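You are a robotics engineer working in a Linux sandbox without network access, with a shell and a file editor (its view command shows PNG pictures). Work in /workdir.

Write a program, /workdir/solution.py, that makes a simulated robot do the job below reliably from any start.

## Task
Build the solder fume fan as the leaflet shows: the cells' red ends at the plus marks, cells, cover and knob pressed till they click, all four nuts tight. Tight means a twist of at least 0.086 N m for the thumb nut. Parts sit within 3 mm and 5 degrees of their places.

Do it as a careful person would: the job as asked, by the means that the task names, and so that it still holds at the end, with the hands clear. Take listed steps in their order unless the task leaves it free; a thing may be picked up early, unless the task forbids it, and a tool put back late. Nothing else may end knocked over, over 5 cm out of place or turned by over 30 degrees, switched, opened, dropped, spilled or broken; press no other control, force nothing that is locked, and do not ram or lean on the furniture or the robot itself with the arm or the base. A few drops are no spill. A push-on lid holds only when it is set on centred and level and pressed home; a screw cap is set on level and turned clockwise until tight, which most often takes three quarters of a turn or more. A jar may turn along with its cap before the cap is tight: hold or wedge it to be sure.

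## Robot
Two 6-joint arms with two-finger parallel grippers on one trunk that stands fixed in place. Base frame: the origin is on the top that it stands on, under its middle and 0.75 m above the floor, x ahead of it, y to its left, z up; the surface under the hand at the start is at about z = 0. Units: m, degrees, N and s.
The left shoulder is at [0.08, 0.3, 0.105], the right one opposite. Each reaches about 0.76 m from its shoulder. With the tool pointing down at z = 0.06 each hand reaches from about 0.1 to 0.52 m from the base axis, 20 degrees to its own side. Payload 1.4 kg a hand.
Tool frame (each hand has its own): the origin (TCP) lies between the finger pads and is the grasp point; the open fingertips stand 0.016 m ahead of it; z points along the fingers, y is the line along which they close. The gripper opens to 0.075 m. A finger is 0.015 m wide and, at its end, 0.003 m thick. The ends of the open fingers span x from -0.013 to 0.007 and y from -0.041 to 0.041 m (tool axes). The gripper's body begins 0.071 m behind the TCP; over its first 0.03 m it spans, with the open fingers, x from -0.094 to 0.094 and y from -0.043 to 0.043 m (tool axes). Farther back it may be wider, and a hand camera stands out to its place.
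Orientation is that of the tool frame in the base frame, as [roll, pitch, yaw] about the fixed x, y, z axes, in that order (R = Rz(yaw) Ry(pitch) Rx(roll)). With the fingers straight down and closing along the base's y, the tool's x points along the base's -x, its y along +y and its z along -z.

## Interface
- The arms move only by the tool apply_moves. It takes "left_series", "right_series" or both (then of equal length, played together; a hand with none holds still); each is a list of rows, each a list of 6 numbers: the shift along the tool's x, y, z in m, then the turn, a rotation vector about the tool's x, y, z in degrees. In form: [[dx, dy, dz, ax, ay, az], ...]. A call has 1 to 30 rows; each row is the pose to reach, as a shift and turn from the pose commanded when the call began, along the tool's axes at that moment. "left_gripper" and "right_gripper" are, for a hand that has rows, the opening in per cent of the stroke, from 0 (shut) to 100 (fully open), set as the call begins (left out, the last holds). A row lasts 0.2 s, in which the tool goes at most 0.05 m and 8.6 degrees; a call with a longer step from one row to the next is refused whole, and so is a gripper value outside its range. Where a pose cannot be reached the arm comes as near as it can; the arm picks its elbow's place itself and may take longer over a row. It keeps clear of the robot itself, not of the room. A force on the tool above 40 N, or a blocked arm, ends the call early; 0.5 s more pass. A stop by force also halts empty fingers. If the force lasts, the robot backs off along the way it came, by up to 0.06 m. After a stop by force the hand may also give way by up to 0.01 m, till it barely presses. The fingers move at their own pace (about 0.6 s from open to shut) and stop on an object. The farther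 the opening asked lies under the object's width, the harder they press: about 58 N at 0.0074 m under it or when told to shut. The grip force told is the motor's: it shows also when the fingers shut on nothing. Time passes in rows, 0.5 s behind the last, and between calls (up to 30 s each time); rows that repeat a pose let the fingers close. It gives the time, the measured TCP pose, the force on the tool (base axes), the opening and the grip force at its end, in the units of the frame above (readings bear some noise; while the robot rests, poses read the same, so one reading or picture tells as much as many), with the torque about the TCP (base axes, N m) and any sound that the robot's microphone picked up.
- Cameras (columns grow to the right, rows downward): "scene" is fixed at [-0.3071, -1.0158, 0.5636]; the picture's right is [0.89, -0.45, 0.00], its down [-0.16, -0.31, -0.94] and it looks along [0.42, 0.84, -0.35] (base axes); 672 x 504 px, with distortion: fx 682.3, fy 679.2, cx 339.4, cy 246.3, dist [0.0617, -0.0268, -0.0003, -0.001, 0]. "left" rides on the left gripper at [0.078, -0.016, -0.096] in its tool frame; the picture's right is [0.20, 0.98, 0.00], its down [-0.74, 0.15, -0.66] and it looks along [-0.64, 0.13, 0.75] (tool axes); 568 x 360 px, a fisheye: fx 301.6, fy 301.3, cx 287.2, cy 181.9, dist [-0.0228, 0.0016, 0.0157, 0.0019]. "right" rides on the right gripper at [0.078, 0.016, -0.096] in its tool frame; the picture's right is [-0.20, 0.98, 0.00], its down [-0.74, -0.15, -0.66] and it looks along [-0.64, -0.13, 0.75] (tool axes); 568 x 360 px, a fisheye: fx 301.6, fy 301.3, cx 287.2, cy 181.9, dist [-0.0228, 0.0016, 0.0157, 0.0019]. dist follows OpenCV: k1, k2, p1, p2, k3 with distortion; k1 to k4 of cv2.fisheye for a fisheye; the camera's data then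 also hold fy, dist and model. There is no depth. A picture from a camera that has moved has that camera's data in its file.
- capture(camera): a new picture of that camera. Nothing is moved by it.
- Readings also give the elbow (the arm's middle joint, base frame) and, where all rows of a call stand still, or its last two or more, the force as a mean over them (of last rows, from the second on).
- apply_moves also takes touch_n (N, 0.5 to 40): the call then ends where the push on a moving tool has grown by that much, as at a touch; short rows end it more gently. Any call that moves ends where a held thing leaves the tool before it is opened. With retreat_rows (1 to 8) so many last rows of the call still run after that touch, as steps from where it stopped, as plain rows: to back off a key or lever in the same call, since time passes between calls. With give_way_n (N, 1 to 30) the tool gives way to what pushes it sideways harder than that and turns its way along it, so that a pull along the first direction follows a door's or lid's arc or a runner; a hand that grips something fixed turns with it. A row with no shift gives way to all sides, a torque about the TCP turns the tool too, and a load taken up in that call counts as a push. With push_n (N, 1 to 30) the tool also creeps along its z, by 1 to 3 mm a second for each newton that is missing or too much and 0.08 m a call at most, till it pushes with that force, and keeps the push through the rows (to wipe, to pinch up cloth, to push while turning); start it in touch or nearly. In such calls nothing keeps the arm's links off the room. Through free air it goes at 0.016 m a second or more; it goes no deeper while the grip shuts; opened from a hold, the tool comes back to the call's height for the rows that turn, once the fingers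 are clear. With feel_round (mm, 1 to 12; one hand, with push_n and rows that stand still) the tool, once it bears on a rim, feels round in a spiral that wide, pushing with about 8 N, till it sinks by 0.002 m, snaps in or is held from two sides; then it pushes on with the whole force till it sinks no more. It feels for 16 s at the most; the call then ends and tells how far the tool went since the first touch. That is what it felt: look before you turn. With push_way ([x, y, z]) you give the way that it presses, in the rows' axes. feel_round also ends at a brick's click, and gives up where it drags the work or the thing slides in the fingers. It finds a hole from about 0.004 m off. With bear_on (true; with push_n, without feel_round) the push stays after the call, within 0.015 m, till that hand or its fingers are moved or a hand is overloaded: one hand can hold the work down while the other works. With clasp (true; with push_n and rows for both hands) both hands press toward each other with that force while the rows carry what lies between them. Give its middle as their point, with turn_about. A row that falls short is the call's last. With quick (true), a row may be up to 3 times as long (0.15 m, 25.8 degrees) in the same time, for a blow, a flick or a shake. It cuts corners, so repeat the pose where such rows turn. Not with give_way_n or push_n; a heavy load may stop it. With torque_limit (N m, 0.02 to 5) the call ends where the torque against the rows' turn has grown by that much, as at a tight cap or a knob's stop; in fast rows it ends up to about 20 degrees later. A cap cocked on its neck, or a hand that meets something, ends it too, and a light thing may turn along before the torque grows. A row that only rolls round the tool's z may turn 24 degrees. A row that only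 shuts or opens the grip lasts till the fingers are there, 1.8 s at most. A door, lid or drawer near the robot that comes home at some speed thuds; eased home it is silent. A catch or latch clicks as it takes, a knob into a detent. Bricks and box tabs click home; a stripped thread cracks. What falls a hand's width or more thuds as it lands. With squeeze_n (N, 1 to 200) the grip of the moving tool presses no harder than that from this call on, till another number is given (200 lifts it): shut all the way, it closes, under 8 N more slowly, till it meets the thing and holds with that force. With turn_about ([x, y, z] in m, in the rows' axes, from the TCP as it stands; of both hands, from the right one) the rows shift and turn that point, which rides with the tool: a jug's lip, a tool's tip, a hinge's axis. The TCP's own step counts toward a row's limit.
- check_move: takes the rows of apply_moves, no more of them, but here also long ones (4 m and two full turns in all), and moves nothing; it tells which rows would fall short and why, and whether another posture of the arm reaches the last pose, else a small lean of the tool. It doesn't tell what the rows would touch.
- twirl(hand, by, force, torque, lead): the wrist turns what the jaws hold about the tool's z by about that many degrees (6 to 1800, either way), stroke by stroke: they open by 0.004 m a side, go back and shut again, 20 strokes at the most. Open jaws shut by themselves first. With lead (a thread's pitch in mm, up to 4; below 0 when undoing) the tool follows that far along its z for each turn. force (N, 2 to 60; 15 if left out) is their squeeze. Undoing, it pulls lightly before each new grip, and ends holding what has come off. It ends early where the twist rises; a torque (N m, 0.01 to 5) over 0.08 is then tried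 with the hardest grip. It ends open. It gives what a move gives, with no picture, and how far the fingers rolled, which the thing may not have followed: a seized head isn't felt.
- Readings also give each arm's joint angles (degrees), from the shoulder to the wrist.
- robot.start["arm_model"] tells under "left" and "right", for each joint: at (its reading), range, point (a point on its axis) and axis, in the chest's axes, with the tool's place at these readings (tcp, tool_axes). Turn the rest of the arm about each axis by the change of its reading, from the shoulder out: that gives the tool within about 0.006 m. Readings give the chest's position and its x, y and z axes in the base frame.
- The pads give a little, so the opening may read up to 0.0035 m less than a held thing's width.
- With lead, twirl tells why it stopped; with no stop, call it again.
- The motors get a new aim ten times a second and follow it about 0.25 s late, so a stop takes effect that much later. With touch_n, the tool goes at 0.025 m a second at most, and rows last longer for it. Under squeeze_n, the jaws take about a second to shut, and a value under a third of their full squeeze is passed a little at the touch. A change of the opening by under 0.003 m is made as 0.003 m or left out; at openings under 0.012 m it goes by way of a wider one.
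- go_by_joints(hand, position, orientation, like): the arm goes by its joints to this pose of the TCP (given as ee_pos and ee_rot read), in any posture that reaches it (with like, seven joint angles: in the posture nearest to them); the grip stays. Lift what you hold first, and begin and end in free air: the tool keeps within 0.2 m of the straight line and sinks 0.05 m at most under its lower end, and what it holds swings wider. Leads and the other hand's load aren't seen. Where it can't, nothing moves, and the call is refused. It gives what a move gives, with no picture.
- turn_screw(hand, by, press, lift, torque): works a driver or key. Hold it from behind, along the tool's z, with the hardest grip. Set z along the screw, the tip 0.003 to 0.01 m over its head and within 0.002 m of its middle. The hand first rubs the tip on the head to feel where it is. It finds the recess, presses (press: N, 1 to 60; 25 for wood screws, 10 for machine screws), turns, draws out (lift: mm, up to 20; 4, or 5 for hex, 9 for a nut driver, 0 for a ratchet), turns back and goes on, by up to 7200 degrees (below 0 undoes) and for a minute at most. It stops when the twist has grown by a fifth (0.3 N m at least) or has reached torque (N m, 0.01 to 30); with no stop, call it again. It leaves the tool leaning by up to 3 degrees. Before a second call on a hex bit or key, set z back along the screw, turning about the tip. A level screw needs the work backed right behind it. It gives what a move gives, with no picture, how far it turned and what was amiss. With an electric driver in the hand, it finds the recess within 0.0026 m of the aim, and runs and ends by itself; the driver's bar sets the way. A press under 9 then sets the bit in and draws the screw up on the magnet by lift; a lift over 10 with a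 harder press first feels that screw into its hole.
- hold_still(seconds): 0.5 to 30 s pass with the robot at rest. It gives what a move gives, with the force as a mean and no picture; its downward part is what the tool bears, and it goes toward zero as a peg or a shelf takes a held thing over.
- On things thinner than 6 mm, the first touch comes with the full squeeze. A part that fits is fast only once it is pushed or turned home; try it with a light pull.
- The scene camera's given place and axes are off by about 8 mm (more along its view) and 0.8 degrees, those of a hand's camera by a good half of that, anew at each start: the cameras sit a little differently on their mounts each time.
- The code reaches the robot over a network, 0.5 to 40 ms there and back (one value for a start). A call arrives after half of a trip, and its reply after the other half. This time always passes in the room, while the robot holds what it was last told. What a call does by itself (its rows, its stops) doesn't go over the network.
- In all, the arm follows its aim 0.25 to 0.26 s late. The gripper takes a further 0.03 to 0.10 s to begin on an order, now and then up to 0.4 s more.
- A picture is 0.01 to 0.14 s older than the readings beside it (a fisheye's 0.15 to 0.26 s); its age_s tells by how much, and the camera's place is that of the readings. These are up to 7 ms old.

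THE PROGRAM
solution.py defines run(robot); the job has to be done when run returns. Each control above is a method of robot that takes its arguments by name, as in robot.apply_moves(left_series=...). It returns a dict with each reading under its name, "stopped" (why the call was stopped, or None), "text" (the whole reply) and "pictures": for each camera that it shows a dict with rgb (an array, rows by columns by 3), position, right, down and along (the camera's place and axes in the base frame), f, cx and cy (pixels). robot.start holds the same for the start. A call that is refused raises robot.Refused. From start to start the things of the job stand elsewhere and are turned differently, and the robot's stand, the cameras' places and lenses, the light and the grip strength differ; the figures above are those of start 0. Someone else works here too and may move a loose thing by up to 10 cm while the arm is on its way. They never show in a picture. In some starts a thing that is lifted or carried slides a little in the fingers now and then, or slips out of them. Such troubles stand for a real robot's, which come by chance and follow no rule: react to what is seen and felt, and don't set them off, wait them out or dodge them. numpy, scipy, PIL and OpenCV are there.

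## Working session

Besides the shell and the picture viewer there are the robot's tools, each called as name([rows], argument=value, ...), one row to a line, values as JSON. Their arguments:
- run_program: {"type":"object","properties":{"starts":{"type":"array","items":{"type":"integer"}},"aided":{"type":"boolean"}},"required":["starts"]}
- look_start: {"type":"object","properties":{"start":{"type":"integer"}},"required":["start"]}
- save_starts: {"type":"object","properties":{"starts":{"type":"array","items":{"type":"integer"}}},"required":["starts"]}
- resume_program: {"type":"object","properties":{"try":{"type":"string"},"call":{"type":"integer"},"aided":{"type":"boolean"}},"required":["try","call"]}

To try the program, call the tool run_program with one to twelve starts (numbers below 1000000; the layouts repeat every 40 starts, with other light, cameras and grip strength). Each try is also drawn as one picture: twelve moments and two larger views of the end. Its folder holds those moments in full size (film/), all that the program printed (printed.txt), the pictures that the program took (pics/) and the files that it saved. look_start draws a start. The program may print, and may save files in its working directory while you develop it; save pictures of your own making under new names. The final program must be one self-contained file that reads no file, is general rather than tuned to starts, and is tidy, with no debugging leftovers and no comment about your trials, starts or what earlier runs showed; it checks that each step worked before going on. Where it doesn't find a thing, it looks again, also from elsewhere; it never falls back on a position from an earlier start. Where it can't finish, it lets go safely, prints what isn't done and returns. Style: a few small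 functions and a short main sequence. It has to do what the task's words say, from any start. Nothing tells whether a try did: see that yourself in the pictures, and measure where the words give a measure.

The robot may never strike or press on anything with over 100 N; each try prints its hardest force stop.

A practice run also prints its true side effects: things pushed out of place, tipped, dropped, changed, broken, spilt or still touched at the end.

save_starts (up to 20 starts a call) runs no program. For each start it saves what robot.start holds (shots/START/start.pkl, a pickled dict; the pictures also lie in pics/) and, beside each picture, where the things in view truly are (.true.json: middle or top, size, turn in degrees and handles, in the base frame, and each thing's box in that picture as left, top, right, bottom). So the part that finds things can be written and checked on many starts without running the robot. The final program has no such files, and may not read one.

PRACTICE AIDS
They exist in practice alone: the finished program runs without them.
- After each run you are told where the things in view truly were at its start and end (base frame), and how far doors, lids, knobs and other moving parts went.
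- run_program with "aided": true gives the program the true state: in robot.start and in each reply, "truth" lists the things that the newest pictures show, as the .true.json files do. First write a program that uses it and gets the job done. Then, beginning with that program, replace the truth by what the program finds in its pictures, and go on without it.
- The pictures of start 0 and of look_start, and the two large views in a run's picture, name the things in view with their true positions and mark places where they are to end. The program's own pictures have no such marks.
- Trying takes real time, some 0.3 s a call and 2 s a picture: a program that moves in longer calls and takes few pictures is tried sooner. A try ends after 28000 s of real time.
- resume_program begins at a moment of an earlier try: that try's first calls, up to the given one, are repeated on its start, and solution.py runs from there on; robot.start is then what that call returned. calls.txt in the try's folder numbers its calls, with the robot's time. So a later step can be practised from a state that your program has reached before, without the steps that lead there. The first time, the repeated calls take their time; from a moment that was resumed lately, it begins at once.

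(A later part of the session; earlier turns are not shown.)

```bash
cd /workdir && cat src/c_view.py src/d_belief.py
```

```text
# ---------------------------------------------------------------- pictures

CONTRAST = np.array([[.33, .34, .33], [1, -1, 0], [.5, .5, -1]])
GAMMA = 1.6


class View:
    """A hand camera's picture, with the arm's readings at that moment."""

    def __init__(self, picture, tool):
        self.tool, self.readings, self.gap = tool, (tool.q, tool.play, tool.gap), tool.gap
        self.rgb = cv2.GaussianBlur(picture['rgb'].astype(np.float32), (0, 0), 0.5)
        self.focus = np.array([picture['f'], picture['fy']])
        self.middle = np.array([picture['cx'], picture['cy']])
        self.bend = np.r_[np.array(picture['dist'][:4], float)[::-1], 1]
        self.size = np.array(self.rgb.shape[1::-1])
        self.T = tool.camera.T

    def colours(self):
        """Each pixel's colour against the table's, and whether the hand leaves it free."""
        coarse = np.stack(np.meshgrid(np.arange(2, self.size[0], 4), np.arange(2, self.size[1], 4)), -1)
        rays = self.rays(coarse.reshape(-1, 2))
        free = np.isinf(cast(hand_pieces(self.T @ inverse(self.tool.camera.local), self.gap), self.T[:3, 3], rays)[0])
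        near = self.rgb[2::4, 2::4].reshape(-1, 3)[free & (rays[:, 2] < -0.5)]
        low, high = np.percentile(near.sum(1), (50, 85))
        white = np.median(near[(near.sum(1) >= low) & (near.sum(1) <= high)], axis=0)
        free = cv2.resize(cv2.erode(free.reshape(coarse.shape[:2]).astype(np.float32), np.ones((3, 3))), tuple(self.size))
        return np.dstack([np.log((self.rgb + 4) / (white + 4)) @ CONTRAST.T, free]).astype(np.float32)

    def pixels(self, points):
        p = (points - self.T[:3, 3]) @ self.T[:3, :3]
        r = np.hypot(p[..., 0], p[..., 1]) + 1e-12
        angle = np.arctan2(r, p[..., 2])
        return p[..., :2] * (angle * np.polyval(self.bend, angle ** 2) / r)[..., None] * self.focus + self.middle

    def rays(self, pixels):
        m = (pixels - self.middle) / self.focus
        r = angle = np.hypot(m[..., 0], m[..., 1]) + 1e-12
        for _ in range(4):
            angle = r / np.polyval(self.bend, angle ** 2)
        return np.concatenate([m * (np.sin(angle) / r)[..., None], np.cos(angle)[..., None]], -1) @ self.T[:3, :3].T

    def shades_at(self, points):
        """Colours at a grid of points in the room, and how well each is seen."""
        seen = cv2.remap(self.colours, self.pixels(points).astype(np.float32), None, cv2.INTER_LINEAR)
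        return seen[..., :3], seen[..., 3] * np.minimum((0.25 / np.linalg.norm(points - self.T[:3, 3], axis=-1)) ** 4, 1.5)

    def inside(self, pixels, border=5):
        return ((pixels > border) & (pixels < self.size - 1 - border)).all(-1)


def cast(pieces, eye, rays):
    """For each ray the distance to the nearest (solid, pose) piece, its number and its shading."""
    depth, which, shade = np.full(len(rays), np.inf), np.full(len(rays), -1), np.ones(len(rays))
    for k, (solid, T) in enumerate(pieces):
        to_centre = act(T, solid.centre) - eye
        far = np.linalg.norm(to_centre)
        near = np.flatnonzero(rays @ to_centre > (np.sqrt(far ** 2 - solid.radius ** 2) if far > solid.radius else -far))
        if len(near):
            t, face = solid.hit((eye - T[:3, 3]) @ T[:3, :3], rays[near] @ T[:3, :3])
            first = t < depth[near]
            near = near[first]
            depth[near], which[near] = t[first], k
            shade[near] = 0.55 + 0.45 * np.clip(solid.normals[face[first]] @ T[2, :3], 0, 1)
    return depth, which, shade


class Edges:
    """The edges of some pieces as they should show in a view, and where they are found."""

    def __init__(self, view, pieces, wanted):
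        eye = view.T[:3, 3]
        rows = [np.zeros((0, 7))]
        for k in np.flatnonzero(wanted):
            solid, T = pieces[k]
            shown = solid.outline((eye - T[:3, 3]) @ T[:3, :3])
            rows.append(np.c_[act(T, solid.points[shown]), solid.steps[shown] @ T[:3, :3].T, np.full(shown.sum(), k)])
        rows = np.concatenate(rows)
        rows = rows[view.inside(view.pixels(rows[:, :3]))]
        self.points, self.piece = rows[:, :3], rows[:, 6].astype(int)
        self.limit = np.array([solid.reach for solid, _ in pieces])[self.piece] * MM
        self.limit = np.maximum(self.limit * view.focus[0] / np.linalg.norm(self.points - eye, axis=1), 2.6)
        self.pixels = view.pixels(self.points)
        along = view.pixels(self.points + rows[:, 3:6]) - self.pixels
        length = np.linalg.norm(along, axis=1) + 1e-9
        self.share = np.minimum(length / 3, 1)
        self.normal = along[:, ::-1] * [-1, 1] / length[:, None]
        rays = np.concatenate([view.rays(self.pixels + side * self.normal) for side in (0, -1, 1)])
        depth, which, shade = (a.reshape(3, -1) for a in cast(pieces, eye, rays))
        colours = np.array([COLOURS[solid.colour] for solid, _ in pieces] + [COLOURS['table']])[which]
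        colours[..., 0] += np.log(shade)
        shiny = np.array([solid.colour == 'brass' for solid, _ in pieces] + [False])[which] & (shade > 0.97)
        colours = np.stack([colours, np.where(shiny[..., None], COLOURS['glint'], colours)], 2)
        self.step = np.nan_to_num(colours[2] - colours[1])
        self.keep((depth[0] > np.linalg.norm(self.points - eye, axis=1) - 0.6 * MM)
                  & (np.linalg.norm(self.step[:, 0], axis=1) > 0.2) & (self.share > 0.1))

    def keep(self, chosen):
        for name, value in vars(self).items():
            setattr(self, name, value[chosen])

    def search(self, view, reach):
        """Looks up to reach pixels across each edge for the expected step in colour."""
        k = np.arange(-reach.max() - 2, reach.max() + 2.1, 0.5)
        grid = (self.pixels[:, None, None] + k[:, None, None] * self.normal[:, None, None]
                + np.array([-1.2, 0, 1.2])[:, None] * (self.normal[:, ::-1] * [1, -1])[:, None, None])
        grid = grid.astype(np.float32).reshape(len(grid), -1, 2)
        profile = cv2.remap(view.rgb, grid, None, cv2.INTER_LINEAR, borderMode=cv2.BORDER_REPLICATE)
        profile, k = profile.reshape(len(grid), -1, 3, 3).mean(2), k[2:-2]
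        steps = np.log((profile[:, 4:] + 6) / (profile[:, :-4] + 6)) @ CONTRAST.T
        size = np.linalg.norm(self.step, axis=2, keepdims=True) + 1e-9
        score = self.step / size @ steps.swapaxes(1, 2)
        off_colour = np.sqrt(np.maximum((steps ** 2).sum(2)[:, None] - score ** 2, 0))
        score = np.minimum(score - 0.3 * off_colour, 0.6 * size + 0.2 * score).max(1)
        best = np.arange(len(grid)), (score * np.exp(-0.5 * (k / reach[:, None]) ** 2) * (abs(k) <= reach[:, None])).argmax(1)
        slope = profile[:, 4:] ** GAMMA - profile[:, :-4] ** GAMMA
        slope = np.maximum((slope * slope[best][:, None]).sum(2), 0)
        slope = (slope / (slope[best][:, None] + 1e-9)) ** 2
        self.offset = k[best[1]]
        for _ in range(3):
            weight = slope * np.exp(-0.5 * ((k - self.offset[:, None]) / 1.2) ** 2) + 1e-9
            self.offset = (weight @ k) / weight.sum(1)
        self.strength = np.clip((score[best] - 0.05) / 0.15, 0, 1)

    def gradient(self, view):
        """Pixels that each edge moves along its normal, per metre along each axis."""
        return np.stack([((view.pixels(self.points + 1e-5 * e) - self.pixels) * self.normal).sum(1) for e in np.eye(3)], 1) / 1e-5


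# ---------------------------------------------------------------- what is known

def lying(shift, yaw, height=0.15):
    """Variances for a thing that lies flat."""
    return spread(shift, shift, height, 0.15, 0.15, yaw)


class Belief:
    """One Gaussian over the errors of both arms and the places of all things."""

    def __init__(self):
        self.x, self.P = np.zeros(0), np.zeros((0, 0))

    def add(self, mean, variances):
        self.x, self.P = np.r_[self.x, mean], block_diag(self.P, np.diag(variances))
        return slice(len(self.x) - len(mean), len(self.x))

    def loosen(self, block, variances, keep=1.0):
        self.x[block] *= keep
        self.P[block] *= keep
        self.P[:, block] *= keep
        self.P[block, block] += np.diag(variances)

    def weigh(self, J, weights, residuals):
        """The step and the covariance that some measurements lead to."""
        P = np.linalg.solve(np.eye(len(self.x)) + self.P @ (J.T * weights @ J), self.P)
        return P @ (J.T @ (weights * residuals)), (P + P.T) / 2


class Frame:
    """An uncertain pose, which rides on a parent frame or stands in the room."""

    def __init__(self, belief, parent=None, anchor=np.eye(4), variances=np.zeros(6)):
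        self.belief, self.block = belief, belief.add(np.zeros(6), variances)
        self.parent, self.anchor = parent, anchor

    def put(self, parent, anchor, variances):
        self.parent, self.anchor = parent, anchor
        self.belief.loosen(self.block, variances, keep=0)

    @property
    def local(self):
        return nudged(self.anchor, self.belief.x[self.block])

    @property
    def T(self):
        return self.parent.T @ self.local if self.parent else self.local

    def jacobian(self):
        """How the frame's twist in the room follows from the belief's state."""
        J, R = np.zeros((6, len(self.belief.x))), np.eye(3)
        if self.parent:
            J, T = self.parent.jacobian(), self.parent.T
            R = T[:3, :3]
            J[:3] += np.cross(J[3:].T, R @ self.local[:3, 3]).T
        J[:, self.block] += block_diag(R, R)
        return J


class Thing(Frame):
    def __init__(self, belief, kind):
        super().__init__(belief)
        self.kind, self.known = kind, False

    def put(self, parent, anchor, variances):
        super().put(parent, anchor, variances)
        self.known = True

    def pieces(self):
        T = self.T
        return [(solid, T) for solid in SOLIDS[self.kind]]

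    def mistaken(self, view):
        """A nut and the knob look alike but for the nut's hole."""
        if self.kind not in ('nut', 'knob'):
            return False
        top = np.stack(np.meshgrid(np.arange(-4, 4.1, 0.5), np.arange(-4, 4.1, 0.5), 13.5 if self.kind == 'knob' else 12), -1)
        brightness = view.shades_at(act(self.T, top[:, :, 0] * MM))[0][..., 0]
        return (np.median(brightness) - brightness.min() > 0.2) != (self.kind == 'nut')


class Tool:
    """The true pose of a hand: the read joint angles and a model of their errors."""
    ERRORS = np.array(  # mean and deviation: offsets, gains, sag per N m, play of the first joint
        [(0, 1.5), (0, 1.2), (0, 1.2), (0, 3), (0, 1.8), (0, 3.5)]
        + [(0.1, 0.15), (0, 0.15), (0.14, 0.15), (0.2, 0.25), (-0.42, 0.15), (0, 0.1)]
        + [(0.05, 0.02), (0.09, 0.04), (0.97, 0.15), (0.68, 0.1), (-0.12, 0.03)])
    SLACK = spread(0.4, 0.4, 0.4, 0.1, 0.1, 0.1)

    def __init__(self, belief, pillar, mount):
        self.belief, self.pillar = belief, pillar
        self.errors = belief.add(self.ERRORS[:, 0], self.ERRORS[:, 1] ** 2)
        self.foot = Frame(belief, None, pose(pillar, turn(1, -0.8)), spread(12, 8, 8, 0.5, 0.6, 0.1))
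        self.slack = belief.add(np.zeros(6), self.SLACK)
        self.camera = Frame(belief, self, mount, spread(4.5, 3, 4.5, 0.3, 0.3, 0.3))
        self.q, self.play, self.gap, self.seen_at, self.memo = np.zeros(6), 0.0, 0.075, None, (None,)

    def terms(self, q):
        return np.c_[np.eye(6), np.diag((q - (0, 25, 80, 75, 0, 0)) / 50),
                     np.diag(np.r_[0, gravity_torques(q), 0])[:, 1:5], np.eye(6)[0] * self.play]

    def chain(self):
        key = (self.q.tobytes(), self.play, self.belief.x[self.errors].tobytes())
        if key != self.memo[0]:
            terms = self.terms(self.q)
            self.memo = key, terms, *arm_chain(self.q + terms @ self.belief.x[self.errors])
        return self.memo[1:]

    @property
    def T(self):
        return nudged(self.foot.T @ self.chain()[-1], self.belief.x[self.slack])

    def jacobian(self):
        terms, places, axes, T = self.chain()
        J, R = self.foot.jacobian(), self.foot.T[:3, :3]
        J[:3] += np.cross(J[3:].T, R @ T[:3, 3]).T
        J[:, self.errors] = np.radians(np.r_[R @ np.cross(axes, T[:3, 3] - places).T, R @ axes.T]) @ terms
        J[:, self.slack] = np.eye(6)
        return J

    def pose_at(self, q):
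        """The true pose at other readings."""
        T = arm_chain(q + self.terms(q) @ self.belief.x[self.errors])[-1]
        return nudged(self.foot.T @ T, self.belief.x[self.slack])

    def angles_for(self, T):
        """The readings at which the hand truly has this pose."""
        q = true = arm_angles(inverse(self.foot.T) @ nudged(T, -self.belief.x[self.slack]))
        for _ in range(2):
            q = true - self.terms(q) @ self.belief.x[self.errors]
        return q

    def arrive(self, q, play, gap):
        """Takes new readings over; the unmodelled slack fades with the way gone."""
        keep = np.exp(-np.abs(q - self.q).sum() / 60)
        self.belief.loosen(self.slack, self.SLACK * (1 - keep ** 2), keep)
        self.q, self.play, self.gap = q, play, gap

    def pieces(self):
        return hand_pieces(self.T, self.gap)


def edge_terms(view, owners, wanted):
    """The edges that should show of the wanted owners, their owners' numbers and their Jacobian."""
    view.T = view.tool.camera.T
    pieces = [(k, piece) for k, owner in enumerate(owners) for piece in owner.pieces()]
    edges = Edges(view, [piece for _, piece in pieces], [owners[k] in wanted and piece[0].reach for k, piece in pieces])
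    owner = np.array([k for k, _ in pieces])[edges.piece]
    gradient = edges.gradient(view)

    def moved_by(frame, chosen):
        return np.c_[gradient[chosen], np.cross(edges.points[chosen] - frame.T[:3, 3], gradient[chosen])] @ frame.jacobian()

    J = -moved_by(view.tool.camera, owner >= 0)
    for k in set(owner):
        J[owner == k] += moved_by(owners[k], owner == k)
    return edges, owner, J


def fit_view(belief, view, things, wanted, widest):
    """Fits the wanted things to a picture. Gives the new covariance and, for each, how well and how much it shows."""
    owners = [view.tool] + [thing for thing in things if thing.known]
    prior, P, narrow = belief.x.copy(), belief.P, 1.0
    for _ in range(14):
        edges, owner, J = edge_terms(view, owners, [view.tool] + wanted)
        doubt = np.minimum(2.5 * np.sqrt(np.abs(J @ belief.P * J).sum(1)), widest)
        reach = np.maximum(doubt * narrow, 2)
        edges.search(view, reach)
        noise = np.maximum(reach / 3, 0.8)
        weights = edges.share * edges.strength * (reach < edges.limit) / (noise ** 2 + 2 * edges.offset ** 2)
        step, P = belief.weigh(J, weights, edges.offset + J @ (belief.x - prior))
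        moved = np.abs(J @ (prior + step - belief.x)).max()
        belief.x, narrow = prior + step, narrow * 0.68
        if narrow * doubt.max() < 1.2 and moved < 0.5:
            break
    found = edges.share * edges.strength * (np.abs(edges.offset) < 1.3)
    shown = {o: edges.share[owner == k].sum() for k, o in enumerate(owners)}
    return P, {o: (found[owner == k].sum() / (shown[o] + 1e-6), shown[o]) for k, o in enumerate(owners)}


def observe(belief, view, things, wanted, widest=30, least=0.5):
    """Takes a picture into the belief. Gives the wanted things that showed where they should."""
    tool = view.tool
    now = tool.q, tool.play, tool.gap
    tool.arrive(*view.readings)
    prior = belief.x.copy()
    while True:
        P, scores = fit_view(belief, view, things, wanted, widest)
        good = [thing for thing in wanted if scores[thing][0] > least]
        if all(thing in good or scores[thing][1] < 1 for thing in wanted):
            break
        belief.x, wanted = prior.copy(), good
    belief.P, view.T, view.scores = P, tool.camera.T, scores
    tool.arrive(*now)
    return good
```

```bash
cd /workdir && cat src/e_arm.py src/f_find.py src/g_bench.py src/h_plan.py
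```

```text
# ---------------------------------------------------------------- moving an arm

TRAVEL_HEIGHT = 0.135
ROW_SHIFT, ROW_TURN = 0.035, 7.5


def read_pose(reply, side):
    return pose(reply[side + '_ee_pos'], Rotation.from_euler('xyz', reply[side + '_ee_rot'], degrees=True).as_matrix())


def eased_steps(length):
    """Shares of a way that is so many full rows long, with a soft start and end."""
    n = int(np.ceil(length + 2 * min(1, length + 0.01)))
    speed = np.minimum(np.minimum(np.arange(n) + 1, n - np.arange(n)), 3)
    shares = np.cumsum(speed) / speed.sum()
    return shares if speed.max() / speed.sum() * length <= 1.05 else eased_steps(length + 0.5)


def rows_apart(A, B, shift=ROW_SHIFT):
    twist = twist_between(A, B)
    return max(np.linalg.norm(twist[:3]) / shift, np.degrees(np.linalg.norm(twist[3:])) / ROW_TURN)


class Arm:
    """Moves a hand to true poses."""

    def __init__(self, robot, side, belief):
        self.robot, self.side, self.sign = robot, side, 1 if side == 'left' else -1
        self.pillar = pose((0.06, 0.3 * self.sign, 0.105))
        mount = Rotation.from_euler('xyz', (-41.04, 0, 90 - 11.7 * self.sign), degrees=True).as_matrix()
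        self.tool = Tool(belief, self.pillar[:3, 3], pose((0.0782, -0.0163 * self.sign, -0.0958), mount))
        self.take_readings(robot.start)
        self.aim = self.tool.q

    def take_readings(self, reply):
        q = arm_angles(inverse(self.pillar) @ read_pose(reply, self.side))
        self.tool.arrive(q, np.clip(self.tool.play + (q[0] - self.tool.q[0]) / 0.12, -1, 1), reply[self.side + '_finger_gap'])
        self.reply = reply

    def send(self, aims, gap=None, **options):
        """Plays one set of joint aims a row. Gives the reason if it ends early."""
        if gap is not None:
            options[self.side + '_gripper'] = float(np.clip(gap / 0.075 * 100, 0, 100))
        for first in range(0, len(aims), 30):
            start, rows, rolled = inverse(arm_chain(self.aim)[-1]), [], np.zeros(3)
            for self.aim in aims[first:first + 30]:
                twist = twist_between(np.eye(4), start @ arm_chain(self.aim)[-1])
                if twist[3:] @ rolled < -2:
                    twist[3:] *= 1 - 2 * np.pi / np.linalg.norm(twist[3:])
                rolled = twist[3:]
                rows.append([*map(float, twist[:3]), *map(float, np.degrees(rolled))])
            self.take_readings(self.robot.apply_moves(**{self.side + '_series': rows}, **options))
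            ended = self.reply['stopped'] or next((key for key in self.reply if 'reach' in key), None)
            if ended:
                self.aim = self.tool.q
                return ended

    def eased(self, T):
        """T, or the nearest pose that the arm reaches by leaning the hand outward and sinking."""
        out = np.degrees(np.arctan2(*(T - self.pillar)[1::-1, 3]))
        for k in range(40):
            E = pose(T[:3, 3] - max(k - 12, 0) * 3 * MM * UP, turn(2, out) @ turn(1, -2 * min(k, 12)) @ turn(2, -out) @ T[:3, :3])
            if joint_room(self.tool.angles_for(E)) > 1.5:
                return E
        raise Setback('a pose is out of reach')

    def line(self, start, T, shift=ROW_SHIFT):
        """Joint aims along a straight line."""
        twist = twist_between(start, T)
        path = [self.tool.angles_for(nudged(start, twist * share)) for share in eased_steps(rows_apart(start, T, shift))]
        if np.isnan(path).any():
            raise Setback('a pose is out of reach')
        return list(np.clip(path, LOWEST + 0.3, HIGHEST - 0.3))

    def glide(self, T, shift=ROW_SHIFT, rest=2, **options):
        path = self.line(self.tool.pose_at(self.aim), T, shift)
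        return self.send(path + path[-1:] * rest, **options)

    def settle(self, T, within=0.6 * MM, tries=6, **options):
        """Glides to T, and aims beyond it by what the joints' friction holds back. Gives that aim."""
        aim = T
        for _ in range(tries):
            if self.glide(aim, **options):
                raise Setback('the hand was stopped on its way')
            miss = twist_between(self.tool.T, T)
            if np.linalg.norm(miss * (1, 1, 0.4, 0, 0, 0.03)) < within:
                break
            aim = nudged(aim, np.clip(0.6 * miss * (1, 1, 1, 0, 0, 1), -0.02, 0.02))
        return aim

    def swing(self, stations, **options):
        """Goes through joint space, by way of some sets of readings."""
        corners = np.array([self.aim] + list(stations))
        fine = np.concatenate([np.linspace(a, b, 12)[1:] for a, b in zip(corners, corners[1:])])
        fine = np.r_[corners[:1], fine]
        poses = [arm_chain(q)[-1] for q in fine]
        way = np.cumsum([0] + [rows_apart(A, B) + 1e-6 for A, B in zip(poses, poses[1:])])
        path = list(np.array([np.interp(eased_steps(way[-1]) * way[-1], way, column) for column in fine.T]).T)
        if self.send(path + path[-1:] * 2, **options):
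            raise Setback('the hand was stopped on its way')

    def travel(self, T, gap=None):
        """Rises, swings over and comes down to T. The fingers move only once the hand is up."""
        up, over = (self.eased(raised(E, max(TRAVEL_HEIGHT - E[2, 3], 0))) for E in (self.tool.T, T))
        if up[2, 3] > self.tool.T[2, 3] + 5 * MM:
            self.glide(up, rest=0)
        self.swing([self.tool.angles_for(E) for E in (over, T)], gap=gap)

    def grip(self, gap, rows=3, **options):
        self.send([self.aim] * rows, gap, **options)

    def view(self):
        return View(self.robot.capture(camera=self.side)['pictures'][self.side], self.tool)


# ---------------------------------------------------------------- finding things

FIELD = np.array([(-0.12, -0.44), (0.58, 0.44)])
SYMMETRY = {'base': 360, 'cell': 360, 'cover': 180, 'fan': 90, 'frame': 90, 'filter': 90, 'guard': 90,
            'knob': 0, 'spacer': 0, 'nut': 0}
SOUGHT = {  # grid size, height of the plane searched over the part's origin, colours that tell it, weight of its dark marks
    'base': (3, 17, ('slab', 'black', 'red'), 0), 'cover': (2, 14, ('teal',), 0), 'fan': (2, 24, ('black', 'white'), 0),
    'frame': (2, 11, ('orange',), 0), 'guard': (1, 5, ('white',), 0.8), 'cell': (2, 3, ('green', 'red'), 0),
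    'filter': (2, 6, ('black',), 0), 'nut': (1, 12, ('brass',), 0.5), 'knob': (2, 11, ('yellow',), 0),
    'spacer': (2, 6, ('blue',), 0)}
DIMMEST = {'white': 0.45, 'table': 0.7, 'black': 2, 'slab': 0.45}


def field_grid(cell, height):
    x, y = np.meshgrid(*(np.arange(low, high, cell) for low, high in FIELD.T), indexing='ij')
    return np.stack([x, y, np.full_like(x, height)], -1)


def darkness(brightness):
    return cv2.GaussianBlur(brightness, (0, 0), 2.5) - brightness


def likeness(shades, colour):
    if colour == 'mark':
        return np.clip(darkness(shades[..., 0]) / 0.15, -1, 1)
    bright, hue = COLOURS[colour][0], np.array(COLOURS[colour][1:], np.float32)
    depth = np.linalg.norm(hue)
    along = hue / depth if depth else np.array([1, 0], np.float32)
    off = shades[..., 1:] - hue
    misfit = (np.maximum(np.maximum(shades[..., 0] - bright - 0.25, bright - DIMMEST.get(colour, 0.6) - shades[..., 0]), 0) / 0.2) ** 2
    misfit += (off @ along / (0.06 + 0.3 * depth)) ** 2 + (off @ (along[::-1] * (1, -1)) / (0.09 + 0.07 * depth)) ** 2
    return np.exp(-0.5 * misfit)


def chart(views, grid, colours):
    """How much each place of the grid looks like each colour, and how well it was seen."""
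    sums, seen = dict.fromkeys(colours, 0), 1e-6
    for view in views:
        shades, weight = view.shades_at(grid)
        seen = seen + weight
        for colour in colours:
            sums[colour] = sums[colour] + weight * likeness(shades, colour)
    return {colour: (total / (seen + 0.03)).astype(np.float32) for colour, total in sums.items()}, seen


@functools.cache
def stencils(kind):
    """Weights over a part seen from above, for each of its telling colours."""
    solids, (cell, _, colours, marks) = SOLIDS[kind], SOUGHT[kind]
    cell *= MM
    n = int((max(np.linalg.norm(solid.points[:, :2], axis=1).max() for solid in solids) + 10 * MM) / cell)
    along = (np.arange(3 * (2 * n + 1)) - 3 * n - 1) * cell / 3
    rays = np.stack([*np.meshgrid(along, along, indexing='ij'), np.full((len(along),) * 2, -5.0)], -1)
    rays /= np.linalg.norm(rays, axis=-1, keepdims=True)
    which = cast([(solid, np.eye(4)) for solid in solids], 5 * UP, rays.reshape(-1, 3))[1].reshape(rays.shape[:2])
    shown = np.array([solid.colour for solid in solids] + ['table'])[which]
    away = cv2.distanceTransform((which < 0).astype(np.uint8), cv2.DIST_L2, 3) * cell / 3
    *masks, rim, marked = (cv2.resize(mask.astype(np.float32), (2 * n + 1,) * 2, interpolation=cv2.INTER_AREA) for mask in (
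        *(shown == colour for colour in colours), (away > 3 * MM) & (away < 10 * MM), np.isin(shown, ('slot', 'hole'))))
    shares = np.array([mask.sum() for mask in masks]) ** 0.25
    shares *= (1 - marks) / shares.sum()
    weights = {colour: mask / mask.sum() * share for colour, mask, share in zip(colours, masks, shares)}
    weights[colours[0]] -= 0.8 * shares[0] * rim / rim.sum()
    if marks:
        weights['mark'] = -marks * darkness(marked) / np.abs(darkness(marked)).sum()
    return weights


def candidates(kind, views, count, low):
    """The places that look most like this kind of part, as (score, pose)."""
    cell, weights = SOUGHT[kind][0] * MM, stencils(kind)
    grid = field_grid(cell, (low + SOUGHT[kind][1]) * MM)
    looks, n = chart(views, grid, weights)[0], len(weights[SOUGHT[kind][2][0]])
    best, best_yaw = np.full(grid.shape[:2], -1.0), np.zeros(grid.shape[:2])
    for yaw in np.arange(0, max(SYMMETRY[kind], 1), 6 if kind == 'base' else 10):
        spin = cv2.getRotationMatrix2D((n // 2, n // 2), yaw, 1)
        score = sum(cv2.filter2D(looks[c], -1, cv2.warpAffine(weights[c], spin, (n, n))) for c in weights)
        best_yaw[score > best], best = yaw, np.maximum(score, best)
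    found = []
    for _ in range(count):
        i = np.unravel_index(best.argmax(), best.shape)
        found.append((best[i], flat_pose((*grid[i][:2], low * MM), best_yaw[i])))
        best[np.linalg.norm(grid - grid[i], axis=-1) < max(0.3 * n * cell, 12 * MM)] = -1
    return found


# ---------------------------------------------------------------- the bench

KIT = {'cover': 1, 'fan': 1, 'frame': 1, 'guard': 1, 'cell': 2, 'filter': 1, 'nut': 4, 'knob': 1, 'spacer': 4}
LEVELS = {'guard': (13, 0), 'cell': (14, 9)}  # heights of a part's origin on the tray and on the table
LOOKOUTS = [  # x, y toward the arm's side, z, heading toward the other side, lean
    (.30, .30, .14, 0, 0), (.34, .16, .14, 20, 5), (.28, .04, .135, 10, 10), (.17, .15, .15, -15, 0),
    (.18, .20, .16, 75, 0), (.14, .12, .14, 120, 0), (.30, .10, .135, 130, 0), (.29, .32, .15, 105, 0)]


class Bench:
    """The arms, the parts and what is known of them."""

    def __init__(self, robot):
        self.belief = Belief()
        self.arms = [Arm(robot, side, self.belief) for side in ('left', 'right')]
        self.base, self.sighting = Thing(self.belief, 'base'), Frame(self.belief)
        self.things = [self.base] + [Thing(self.belief, kind) for kind, count in KIT.items() for _ in range(count)]
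        self.first_doubts, self.view = np.diag(self.belief.P).copy(), None

    def observe(self, view, wanted, **options):
        return observe(self.belief, view, self.things, wanted, **options)

    def look(self, arm, **options):
        """Takes a picture. Gives the things that show where they should."""
        self.view = arm.view()
        return self.observe(self.view, self.known(), **options)

    def park(self, arm):
        arm.travel(pointing_down((0.27, 0.37 * arm.sign, 0.16), 15 * arm.sign), gap=0.075)

    def survey(self):
        """Pictures of the whole table."""
        views = []
        for arm in self.arms:
            for x, y, z, heading, lean in LOOKOUTS:
                arm.travel(arm.eased(pointing_down((x, arm.sign * y, z), -arm.sign * heading, lean)))
                views.append(arm.view())
            self.park(arm)
        return views

    def known(self):
        return [thing for thing in self.things if thing.known]

    def fit_mount(self, views):
        """Finds how the camera sits on the hand from the fingers, which stay sharp in the mean picture."""
        mean = copy.copy(views[0])
        mean.rgb = np.mean([view.rgb for view in views], axis=0)
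        for widest in (40, 25, 12):
            fit_view(self.belief, mean, [], [], widest)
        for view in views:
            self.observe(view, [], widest=4)

    def fit_base(self, views):
        """Finds the base in the pictures of an arm whose errors are not yet known."""
        belief, base, was_known = self.belief, self.base, self.base.known
        sightings = sorted([(*candidates('base', [view], 1, 0)[0], view) for view in views], key=lambda s: -s[0])
        for _, T, view in sightings:
            before = belief.x.copy(), belief.P.copy()
            if not was_known:
                base.put(None, T, lying(50, 30))
            now = view.tool.q, view.tool.play, view.tool.gap
            view.tool.arrive(*view.readings)
            self.sighting.put(view.tool.camera, inverse(view.T) @ T, np.zeros(6))
            J, miss = base.jacobian() - self.sighting.jacobian(), twist_between(base.T, self.sighting.T)
            step, belief.P = belief.weigh(J, 1 / spread(5, 5, 1e3, 1e3, 1e3, 4), miss)
            belief.x += step
            found = self.observe(view, [base], least=0.7)
            view.tool.arrive(*now)
            if found and view.scores[base][1] > 100:
                return [self.observe(other, [base], least=0.65) for _, _, other in sightings]
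            belief.x, belief.P, base.known = *before, was_known
        raise Setback('the base was not found')

    def adopt(self, thing, T, views):
        """Checks a place where a thing may lie against the pictures that show it best."""
        before = self.belief.x.copy(), self.belief.P.copy()
        thing.put(None, T, lying(2.5, 5, 1.5 if thing.kind in LEVELS else 0.15))
        weights = np.array([view.shades_at(T[None, None, :3, 3])[1].item() for view in views])
        best = [views[k] for k in np.argsort(-weights)[:3] if weights[k] > max(0.25 * weights.max(), 0.05)]
        agreeing = [view for view in best if self.observe(view, [thing], least=0.55)]
        if 2 * len(agreeing) > len(best) and not thing.mistaken(agreeing[0]):
            return True
        self.belief.x, self.belief.P, thing.known = *before, False
        return False

    def overlaps(self, kind, T):
        return any(solid.distance(act(inverse(place), T[None, :3, 3] + 2 * MM * UP)).min() < 3 * MM
                   for thing in self.known() for solid, place in thing.pieces())

    def seek(self, kind, views):
        """Looks in these pictures for the parts of a kind whose places are not known."""
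        missing = [thing for thing in self.things if thing.kind == kind and not thing.known]
        found = [c for level in LEVELS.get(kind, (0,)) for c in candidates(kind, views, KIT.get(kind, 1) + 3, level)]
        for score, T in sorted(found, key=lambda c: -c[0]):
            if missing and score > 0.25 and not self.overlaps(kind, T) and self.adopt(missing[0], T, views):
                missing.pop(0)
        return not missing

    def take_stock(self, views):
        """Calibrates both arms and finds the parts, from pictures of the whole table."""
        for arm in self.arms:
            own = [view for view in views if view.tool is arm.tool]
            self.fit_mount(own)
            self.fit_base(own)
        for _ in range(2):
            for kind in KIT:
                if any(thing.kind == kind and not thing.known for thing in self.things):
                    self.seek(kind, views)
            for view in views:
                self.observe(view, self.known())
            self.belief.P = np.diag(self.first_doubts)
            for thing in self.known():
                thing.put(None, flat_pose(thing.T[:3, 3] * (1, 1, thing.kind in LEVELS), yaw_of(thing.T)),
                          lying(10, 5, 1.5 if thing.kind in LEVELS else 0.15))
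            for view in views:
                self.observe(view, self.known(), widest=4)


# ---------------------------------------------------------------- choosing grips

GRIPS = {  # width, height of the fingertips over the part's origin, step between headings, opening to each side
    'cell': (18, -4, 180, 4), 'cover': (58, 11, 180, 7), 'knob': (16.5, 4, 15, 6), 'spacer': (12.8, 2, 15, 6),
    'fan': (60, 12, 90, 7), 'frame': (60, 3.5, 90, 7), 'filter': (39, 3.5, 90, 6), 'guard': (60, 0, 90, 7),
    'nut': (16.9, 3.5, 15, 6)}
BODY = [block(98, 88, -101, -62, 'finger', (-44, 0)), block(58, 58, -190, -101, 'finger', (-44, 0)),
        block(36, 70, -118, -74, 'finger', (78, 0)), block(80, 44, -124, -90, 'finger', (22, 0))]
TRUNK = np.array([(0.01, 0, z, 0.055) for z in (0, 0.03, 0.06)]
                 + [(0.03 - 0.3 * z, 0, z, 0.028) for z in np.arange(0.09, 0.36, 0.02)]
                 + [(0.06, y, z, 0.055) for y in (-0.3, 0.3) for z in (0, 0.04, 0.08, 0.12)])  # spheres


def open_gap(kind):
    return (GRIPS[kind][0] + 2 * GRIPS[kind][3]) * MM


def grips(kind):
    """Tool poses in a part's frame, in groups that differ only by the part's symmetry."""
    groups = {}
    for heading, lean in itertools.product(range(0, 360, GRIPS[kind][2]), (0, 10, 20, 30)):
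        tip = (0, 0, (GRIPS[kind][1] + 0.08 * lean) * MM)
        groups.setdefault((lean, heading % (SYMMETRY[kind] or 1)), []).append(
            pointing_down(tip, heading, lean) @ pose(-FINGER_TIP * MM * UP))
    return groups


@functools.cache
def hand_points(gap):
    """Points on the edges of the hand, in the tool frame."""
    pieces = hand_pieces(np.eye(4), gap)[:-1] + [(solid, np.eye(4)) for solid in BODY]
    return np.concatenate([act(T, solid.points[::1 if solid.centre[2] > -0.01 else 4]) for solid, T in pieces]), pieces


def trunk_clearance(T):
    centres = act(inverse(T), TRUNK[:, :3])
    return min((solid.distance(act(inverse(place), centres)) - TRUNK[:, 3]).min() for solid, place in hand_points(0.075)[1])


class Planner:
    """Rates hand poses by the room that the joints and the things around leave them."""

    def __init__(self, bench, moved):
        self.bench = bench
        self.pieces = [(solid, T) for thing in bench.known() if thing is not moved for solid, T in thing.pieces()
                       if not solid.painted]
        self.centres = np.array([act(T, solid.centre) for solid, T in self.pieces])
        self.radii = np.array([solid.radius for solid, _ in self.pieces])

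    def clearance(self, T, gap):
        """The least distance from the hand to the other parts."""
        points, own = hand_points(gap)
        points = act(T, points)
        near = [self.pieces[k] for k in np.flatnonzero(np.linalg.norm(self.centres - T[:3, 3], axis=1) < self.radii + 0.13)]
        if not near:
            return 1.0
        theirs = act(inverse(T), np.concatenate([act(place, solid.points) for solid, place in near]))
        return min([solid.distance(act(inverse(place), points)).min() for solid, place in near]
                   + [solid.distance(theirs - place[:3, 3]).min() for solid, place in own])

    def cost(self, arm, T, gap, rise):
        """What speaks against a hand pose from which the hand has to rise straight up."""
        angles = [arm.tool.angles_for(E) for E in (T, raised(T, rise))]
        room = min(map(joint_room, angles))
        if room < 1.5:
            return np.inf
        points = act(T, hand_points(gap)[0])
        to_leaflet = (0.5 + 0.55 * points[:, 2] - points[:, 0]).min()
        return (4 / room + (angles[0][5] / 120) ** 2 + 3 * np.exp(-self.clearance(T, gap) / (3 * MM))
                + np.exp(-trunk_clearance(T) / (10 * MM)) + np.exp(-to_leaflet / (20 * MM)))

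    def best(self, arm, poses, gap, rise):
        return min(((self.cost(arm, T, gap, rise), k) for k, T in enumerate(poses)))

    def carry(self, kind, start, goal, rise):
        """The best way to bring a part from one pose to another in one grip: its cost, the arm and the grip."""
        options = []
        for arm, ((lean, _), group) in itertools.product(self.bench.arms, grips(kind).items()):
            cost, k = self.best(arm, [start @ G for G in group], open_gap(kind), 12 * MM)
            if cost < np.inf:
                cost += self.best(arm, [goal @ G for G in group], (GRIPS[kind][0] + 4) * MM, rise)[0]
            options.append((cost + (lean / 15) ** 2, arm, group[k]))
        return min(options, key=lambda option: option[0])
```

```bash
cd /workdir && cat dev/xp.py dev/harness.py dev/load.py dev/nt.sh dev/sn.py
```

```text
from load import *
from harness import *
import load
def f(v,k=1e3): return np.array2string(np.asarray(v)*k,precision=1,separator=' ')
def tw(t): return f(t[:3])+f(np.degrees(t[3:]),1)
def state(arm,tag):
    r=arm.reply;s=arm.side
    note(tag,'t%.0f'%r['t'],'tcp',f(arm.tool.T[:3,3]),'aim-read',tw(twist_between(arm.tool.T,arm.tool.pose_at(arm.aim))),'F',f(r[s+'_ft_force'],1),'Tq',np.round(r[s+'_torque'],2),'gap %.1f'%(r[s+'_finger_gap']*1e3),'gf',r[s+'_grasp_force'],
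         {k:v for k,v in r.items() if not k.startswith(('left_','right_','chest')) and k not in('t','text','pictures','truth') and v is not None})
def snap(b,tag):
    v=b.view;e,o,J=edge_terms(v,[v.tool]+b.known(),[v.tool]+b.known())
    cv2.imwrite(f's_{Proxy.n:03d}_{tag}.jpg',show(v,e.pixels,sc=2))
def look(b,arm,tag,*things):
    before=[inverse(arm.tool.T)@t.T for t in things]
    good=b.look(arm,least=.42);snap(b,tag)
    note(tag,'look','fing %.2f'%b.view.scores[arm.tool][0],*[(t.kind,t in good,np.round(b.view.scores.get(t,(0,0)),2).tolist(),'moved',tw(twist_between(B,inverse(arm.tool.T)@t.T))) for t,B in zip(things,before)])
    return good
def pick(b,arm,thing,G):
    gap=open_gap(thing.kind);top=max(s.points[:,2].max() for s in SOLIDS[thing.kind])-GRIPS[thing.kind][1]*MM
    for other in b.arms:
        if other is not arm and np.linalg.norm(other.tool.T[:2,3]-(.27,.37*other.sign))>.05: b.park(other)
    arm.travel(arm.eased(raised(thing.T@G,top+.03)),gap=gap)
    b.belief.loosen(thing.block,lying(1.5,1))
    if thing not in look(b,arm,'pick1',thing): raise Setback('not seen')
    arm.glide(raised(thing.T@G,top+.004));look(b,arm,'pick2',thing)
    arm.settle(thing.T@G,within=1*MM,tries=3,shift=.01);state(arm,'down');look(b,arm,'pick3',thing)
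    note('miss',tw(twist_between(thing.T@G,arm.tool.T)))
    arm.grip({'spacer':.0105,'filter':.036}.get(thing.kind,0),rows=4,squeeze_n=200);state(arm,'shut',arm.reply[arm.side+'_grasp_force'])
    hold(b,arm,thing)
    arm.glide(arm.eased(raised(arm.tool.T,.03)));state(arm,'lifted');look(b,arm,'held',thing)
    note('in hand',tw(twist_between(inverse(G),thing.local)))
def hold(b,arm,thing):
    H=inverse(arm.tool.T)@thing.T
    if SYMMETRY[thing.kind]:
        k=np.abs(H[1,:3]).argmax();a=H[:3,k]*np.sign(H[1,k])
        H[:3,:3]=Rotation.align_vectors([(0,1,0)],[a])[0].as_matrix()@H[:3,:3]
    H[1,3]=0
    thing.put(arm.tool,H,spread(.7,.25,.6,.4,1,.4))
def seat_pose(b,arm,thing,seat,rise):
    sy=SYMMETRY[thing.kind] or 15
    seats=[seat@flat_pose((0,0,0),a) for a in range(0,360,sy)]
    c,k=Planner(b,thing).best(arm,[b.base.T@s@inverse(thing.local) for s in seats],(GRIPS[thing.kind][0]+4)*MM,rise)
    note('seat cost',c);return seats[k]
def off(b,thing,seat): return twist_between(seat,inverse(b.base.T)@thing.T)
def hover(b,arm,thing,seat,rise):
    goal=lambda h: raised(b.base.T@seat@inverse(thing.local),h)
    arm.travel(arm.eased(goal(rise+.015)))
    b.belief.loosen(b.base.block,lying(1,.5));b.belief.loosen(thing.block,spread(.5,.05,.5,.1,1,.1))
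    look(b,arm,'hov1',thing,b.base)
    arm.settle(goal(rise),tries=2);look(b,arm,'hov2',thing,b.base)
    if np.linalg.norm(off(b,thing,seat)[:2])>.5*MM: arm.settle(goal(rise),within=.5*MM)
    note('over seat',tw(off(b,thing,seat)));return goal
def push(arm,force,rows=8,**kw):
    arm.send([arm.aim]*rows,push_n=force,push_way=[float(x) for x in -arm.tool.T[2,:3]],**kw)
def get(b,kind): return [t for t in b.things if t.kind==kind and t.known and not t.parent]
def plan(b,kind,seat,rise):
    o=[(*Planner(b,t).carry(kind,t.T,b.base.T@seat,rise),t) for t in get(b,kind)]
    c,arm,G,t=min(o,key=lambda x:x[0]);note('plan',kind,c,arm.side,'lean',180-tilt_of(G));return arm,G,t
def let_go(b,arm,thing,seat,gap=None):
    T=inverse(b.base.T)@thing.T
    arm.grip(gap or open_gap(thing.kind),rows=4);state(arm,'open')
    thing.put(b.base,seat,spread(.7,.7,2,1,1,1))
    arm.glide(arm.eased(raised(arm.tool.T,.04)));look(b,arm,'placed',thing,b.base);note('placed off',tw(off(b,thing,seat)))
def S(x,y,z): return pose(np.array((x,y,z))*MM)
def state(arm,tag,*more):
    r=arm.reply;s=arm.side
    note(tag,'t%.0f'%r['t'],'lag',f((arm.tool.pose_at(arm.aim)-arm.tool.T)[:3,3]),'F',f(r[s+'_ft_force'],1),'Tz',r[s+'_torque'][2],'gap %.1f'%(r[s+'_finger_gap']*1e3),*more,
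         {k:v for k,v in r.items() if not k.startswith(('left','right','chest','stopped ')) and k not in('t','text','pictures','truth') and v is not None} or '')
def look(b,arm,tag,*things):
    before=[inverse(arm.tool.T)@t.T for t in things]
    good=b.look(arm,least=.42);snap(b,tag)
    note(tag,*['%s%s %.2f/%d %s'%(t.kind,'' if t in good else '(NOT SEEN)',*b.view.scores.get(t,(0,0)),tw(twist_between(B,inverse(arm.tool.T)@t.T))) for t,B in zip(things,before)])
    return good

JOB=[('cell',S(*(HOLDER+BAYS[0]),27),.012),('cell',S(*(HOLDER+BAYS[1]),27),.012),('knob',S(*SHAFT,18),.0096),('cover',S(*HOLDER,16),.020)]+[('spacer',S(*(STACK+h),16),.057) for h in HOLES]+[('fan',S(*STACK,25),.048),('frame',S(*STACK,50),.023),('filter',S(*STACK,52),.010),('guard',S(*STACK,62),.011)]+[('nut',S(*(STACK+h),67),.006) for h in HOLES]
def through(arm,*poses,shift=.004,rest=2):
    path=[];start=arm.tool.pose_at(arm.aim)
    for T in poses: path+=arm.line(start,T,shift);start=T
    return arm.send(path+path[-1:]*rest)
def insert(b,arm,t,seat,rise):
    o=lambda: tw(off(b,t,seat));trim=np.zeros(6)
    goal=lambda h: nudged(raised(b.base.T@seat@inverse(t.local),h),trim)
    arm.travel(arm.eased(goal(rise+.02)))
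    b.belief.loosen(b.base.block,lying(1,.5));b.belief.loosen(t.block,spread(.5,.05,.5,.1,1,.1))
    assert b.base in look(b,arm,'hov1',t,b.base)
    for k in range(8):
        through(arm,goal(rise+.008),goal(rise+.001));look(b,arm,'hov2',t,b.base)
        miss=twist_between(arm.tool.T,b.base.T@seat@inverse(t.local))*(1,1,0,0,0,1);note('hover',o())
        if np.linalg.norm(miss*(1,1,1,1,1,.035 if SYMMETRY[t.kind] else 0))<.7*MM or t.kind in('cell','cover'):
            trim+=.5*miss
            if t.kind=='nut': return goal
            through(arm,goal(rise-.007));state(arm,'peck',o())
            if off(b,t,seat)[2]<rise-.0025: break
        else: trim+=.6*miss
    else: raise Setback('no hole')
    low=.006 if t.kind=='filter' else -.004
    for h in np.linspace(rise-.007,low,int(rise/.02)+2)[1:]:
        through(arm,goal(h),shift=.006);state(arm,'slide',o())
    if t.kind in('cell','cover','knob'):
        for d in range(10,60,6):
            through(arm,goal(-d*MM));state(arm,'press%d'%d,o())
            if arm.reply.get('heard'): break
    through(arm,goal(off(b,t,seat)[2]-.002),shift=.008);state(arm,'eased',o())
    look(b,arm,'in',t,b.base);note(o())
    return goal
def let_go(b,arm,thing,seat,gap=None):
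    arm.grip(gap or open_gap(thing.kind),rows=4);state(arm,'open')
    thing.put(b.base,seat,spread(.7,.7,2,1,1,1))
    arm.glide(raised(arm.tool.T,max(.02,.095-arm.tool.T[2,3]) if thing.kind!='cell' else .04));look(b,arm,'placed',thing,b.base);note('placed off',tw(off(b,thing,seat)))
def steps(b,first,last):
    for k in range(first,last):
        kind,seat,rise=JOB[k];note('=====',k,kind)
        arm,G,t=plan(b,kind,seat,rise+.004);pick(b,arm,t,G);seat=seat_pose(b,arm,t,seat,rise+.004)
        b.view=None;checkpoint(f'h{k}',(b,arm,t,seat))
        insert(b,arm,t,seat,rise)
        if kind=='nut': b.view=None;checkpoint(f'n{k}',(b,arm,t,seat));return
        let_go(b,arm,t,seat);b.view=None;checkpoint(f'd{k}',b)
def over_nut(b,t,seat,heading,dz=0):
    c=(b.base.T@seat)[:3,3];return pointing_down((c[0],c[1],t.T[2,3]+(16+4.5)*MM+dz),heading)
def heading_of(T): return yaw_of(T)+180
def sweep(b,arm,t,seat):
    c=(b.base.T@seat)[:3,3];out=np.degrees(np.arctan2(*(c-arm.pillar[:3,3])[1::-1]))
    ok=[h for h in out+np.arange(-130,131,5) if joint_room(arm.tool.angles_for(over_nut(b,t,seat,h)))>3]
    return max(ok),min(ok)
def arc(b,arm,t,seat,h0,h1,dz,step=7.5,rest=2,**kw):
    path=[arm.tool.angles_for(over_nut(b,t,seat,h0+(h1-h0)*s,dz)) for s in eased_steps(abs(h1-h0)/step)]
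    return arm.send(path+path[-1:]*rest,**kw)
import load,pickle,time,numpy as np
class Proxy:
    """logs calls; survives pickling"""
    real=None; n=0; log=[]; aided=None
    Refused=Exception
    def __init__(s,robot): Proxy.real=robot; Proxy.Refused=robot.Refused
    def __getstate__(s): return {}
    def __setstate__(s,d): pass
    @property
    def start(s): return Proxy.real.start
    def __getattr__(s,name):
        if name.startswith('__'): raise AttributeError(name)
        def call(**kw):
            o=getattr(Proxy.real,name)(**kw); Proxy.n+=1
            Proxy.log.append((Proxy.n,name,kw,{k:v for k,v in o.items() if k!='pictures'}))
            if o.get('truth'):
                for t in o['truth']: Proxy.last_truth=o['truth']
            return o
        return call
def note(*a):
    with open('notes.txt','a') as f: print(Proxy.n,*a,file=f)
def checkpoint(name,state): pickle.dump((Proxy.n,state),open(f'ck_{name}.pkl','wb')); note('CHECKPOINT',name)
def restore(path):
    Proxy.n,state=pickle.load(open(path,'rb')); return state
def finish(): pickle.dump(Proxy.log,open('calls.pkl','wb'))
import glob,os,pickle,json,time,sys
os.environ.setdefault('OMP_NUM_THREADS','1');os.environ.setdefault('OPENBLAS_NUM_THREADS','1')
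for _f in sorted(glob.glob('/workdir/src/*.py')): exec(compile(open(_f).read(),_f,'exec'))
np.set_printoptions(linewidth=200,suppress=True,precision=2)
def show(view,pix=(),good=None,sc=2,crop=None):
    im=(255*np.clip(view.rgb[:,:,::-1]/210.,0,1)**0.65).astype(np.uint8)
    im=cv2.resize(im,None,fx=sc,fy=sc,interpolation=cv2.INTER_CUBIC)
    for i,uv in enumerate(pix):
        cv2.circle(im,tuple((((uv+.5)*sc-.5)*16).astype(int).tolist()),14,(0,255,0) if good is None or good[i] else (255,0,255),-1,cv2.LINE_AA,4)
    im=np.ascontiguousarray(im[::-1,::-1])
    if crop: im=im[int(crop[1]*sc):int(crop[3]*sc),int(crop[0]*sc):int(crop[2]*sc)]
    return im
def tile(ims,cols,name='/workdir/tmp/a.png'):
    ims=list(ims)
    H=max(i.shape[0] for i in ims);W=max(i.shape[1] for i in ims)
    ims=[np.pad(i,((0,H-i.shape[0]),(0,W-i.shape[1]),(0,0))) for i in ims]
    while len(ims)%cols: ims.append(ims[0]*0)
    cv2.imwrite(name,np.vstack([np.hstack(ims[i:i+cols]) for i in range(0,len(ims),cols)]))
KIND={'fume fan base':'base','rubber spacer':'spacer','square fan':'fan','filter frame':'frame','carbon filter':'filter','fan guard':'guard','round cell':'cell','thumb nut':'nut','cell cover':'cover'}
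def kind_of(t): return KIND.get(t['name'],'knob' if 'knob' in t['name'] else None)
def true_pose(t):
    k=kind_of(t); c=t['centre']
    z={'cell':c[2],'guard':t['foot_top_z'][0]}.get(k,0)
    return flat_pose((c[0],c[1],z),t['yaw'])
def nominal(side):
    s=1 if side=='left' else -1
    return pose((.0782,-s*.0163,-.0958),Rotation.from_euler('xyz',(-41.04,0,90-s*11.705),degrees=True).as_matrix())
PIL={'left':np.array([.06,.3,.105]),'right':np.array([.06,-.3,.105])}
def truth_of(s,extra=()):
    tr={}
    for f in glob.glob(f'/workdir/shots/{s%40}/pics/*.true.json'):
        for t in json.load(open(f))['things']: tr[(t['name'],tuple(t['centre'][:2]))]=t
    for t in extra: tr.setdefault((t['name'],tuple(t['centre'][:2])),t)
    return [t for t in tr.values() if kind_of(t)]
class FakeRobot:
    start=pickle.load(open('/workdir/shots/0/start.pkl','rb'))
def load_survey(path,arms):
    L=pickle.load(open(path,'rb'));views=[]
    for l in L:
        t=arms[l['side']].tool;t.q,t.play,t.gap=l['q'],l['play'],l['gap'];v=View(l['pic'],t);v.T=t.camera.T;v.side=l['side'];views.append(v)
    s=int(path.split('start')[1].split('/')[0])
    return views,truth_of(s,[t for l in L for t in l.get('truth') or []])
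def rect(views,T,half,res=.25,power=6):
    g=np.arange(-half,half,res)*MM;X,Y=np.meshgrid(g,-g);P=act(T,np.stack([X,Y,0*X],-1));acc=0;W=1e-12
    for v in views:
        px=v.pixels(P);e=v.T[:3,3];d=np.linalg.norm(P-e,axis=-1);s=slice(None,None,8)
        Tt=v.T@inverse(v.tool.camera.local);pcs=[(so,Tt@pose((0,sd*v.gap/2,0))) for sd in FINGERS for so in FINGERS[sd]]+[(PALM,Tt)]
        free=np.isinf(cast(pcs,e,((P-e)/d[...,None])[s,s].reshape(-1,3))[0]).reshape(d[s,s].shape)
        free=cv2.resize(cv2.erode(free.astype(np.uint8),np.ones((3,3))),d.shape[::-1])
        w=(v.inside(px)*free*(.2/d)**power)[...,None];acc=acc+w*cv2.remap(v.rgb,px.astype(np.float32),None,cv2.INTER_CUBIC);W=W+w
    im=(255*np.clip(acc/W/210,0,1)**.65).astype(np.uint8)[:,:,::-1].copy()
    for k in np.arange(-(half//10)*10,half,10): 
        i=int((k+half)/res);im[i,:6]=im[:6,i]=(0,0,255)
    return im
def calibrated(path):
    B=Belief();arms={s:Arm(FakeRobot,s,B) for s in PIL};views,tr=load_survey(path,arms);things=[]
    for t in tr:
        th=Thing(B,kind_of(t)); th.put(None,true_pose(t),spread(1,1,.15,.15,.15,1)); things.append(th)
    P0=B.P.copy()
    for p in range(3):
        B.P=P0.copy()
        for v in views: observe(B,v,things,things)
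    return B,arms,views,things
def pic_of(run,n):
    """picture taken by call n (by the proxy's count)"""
    caps=[l[0] for l in pickle.load(open(run+'/calls.pkl','rb')) if l[1]=='capture']
    fs=sorted([x for x in glob.glob(run+'/pics/*.png') if '/000_' not in x],key=lambda x:int(x.split('/')[-1].split('_')[0]))[-len(caps):]
    p=fs[caps.index(n)];j=json.load(open(p[:-3]+'json'));j['rgb']=cv2.imread(p)[:,:,::-1];return j
#!/bin/bash
# nt.sh run [exclude-regex]
grep -v -E "${2:-pick[123]|CHECK|hov[12]| lifted |[0-9] held |seat cost|[0-9] down }" /workdir/runs/$1*/notes.txt | sed 's/  */ /g; s/\[ /[/g; s/ \]/]/g; s/-0\.\([] ]\)/0\1/g; s/\.\([] ]\)/\1/g' | cut -c1-${3:-200}
import sys,glob,cv2,numpy as np
# sn.py dir cols scale [crop x0 y0 x1 y1 in 568x360] -- patterns
a=sys.argv[1:];i=a.index('--');d,cols,sc=a[0],int(a[1]),float(a[2]);crop=[int(x)*2 for x in a[3:i]]
fs=sorted({f for p in a[i+1:] for f in glob.glob(f'{d}/s_*{p}*.jpg')});ims=[]
for f in fs:
    im=cv2.imread(f)
    if crop: im=im[crop[1]:crop[3],crop[0]:crop[2]]
    im=cv2.resize(im,None,fx=sc/2,fy=sc/2,interpolation=cv2.INTER_AREA);cv2.putText(im,f.split('/s_')[-1][:-4],(3,12),0,.4,(0,255,255),1);ims.append(im)
while len(ims)%cols: ims.append(ims[0]*0)
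cv2.imwrite('/workdir/tmp/a.png',np.vstack([np.hstack(ims[k:k+cols]) for k in range(0,len(ims),cols)]))
```

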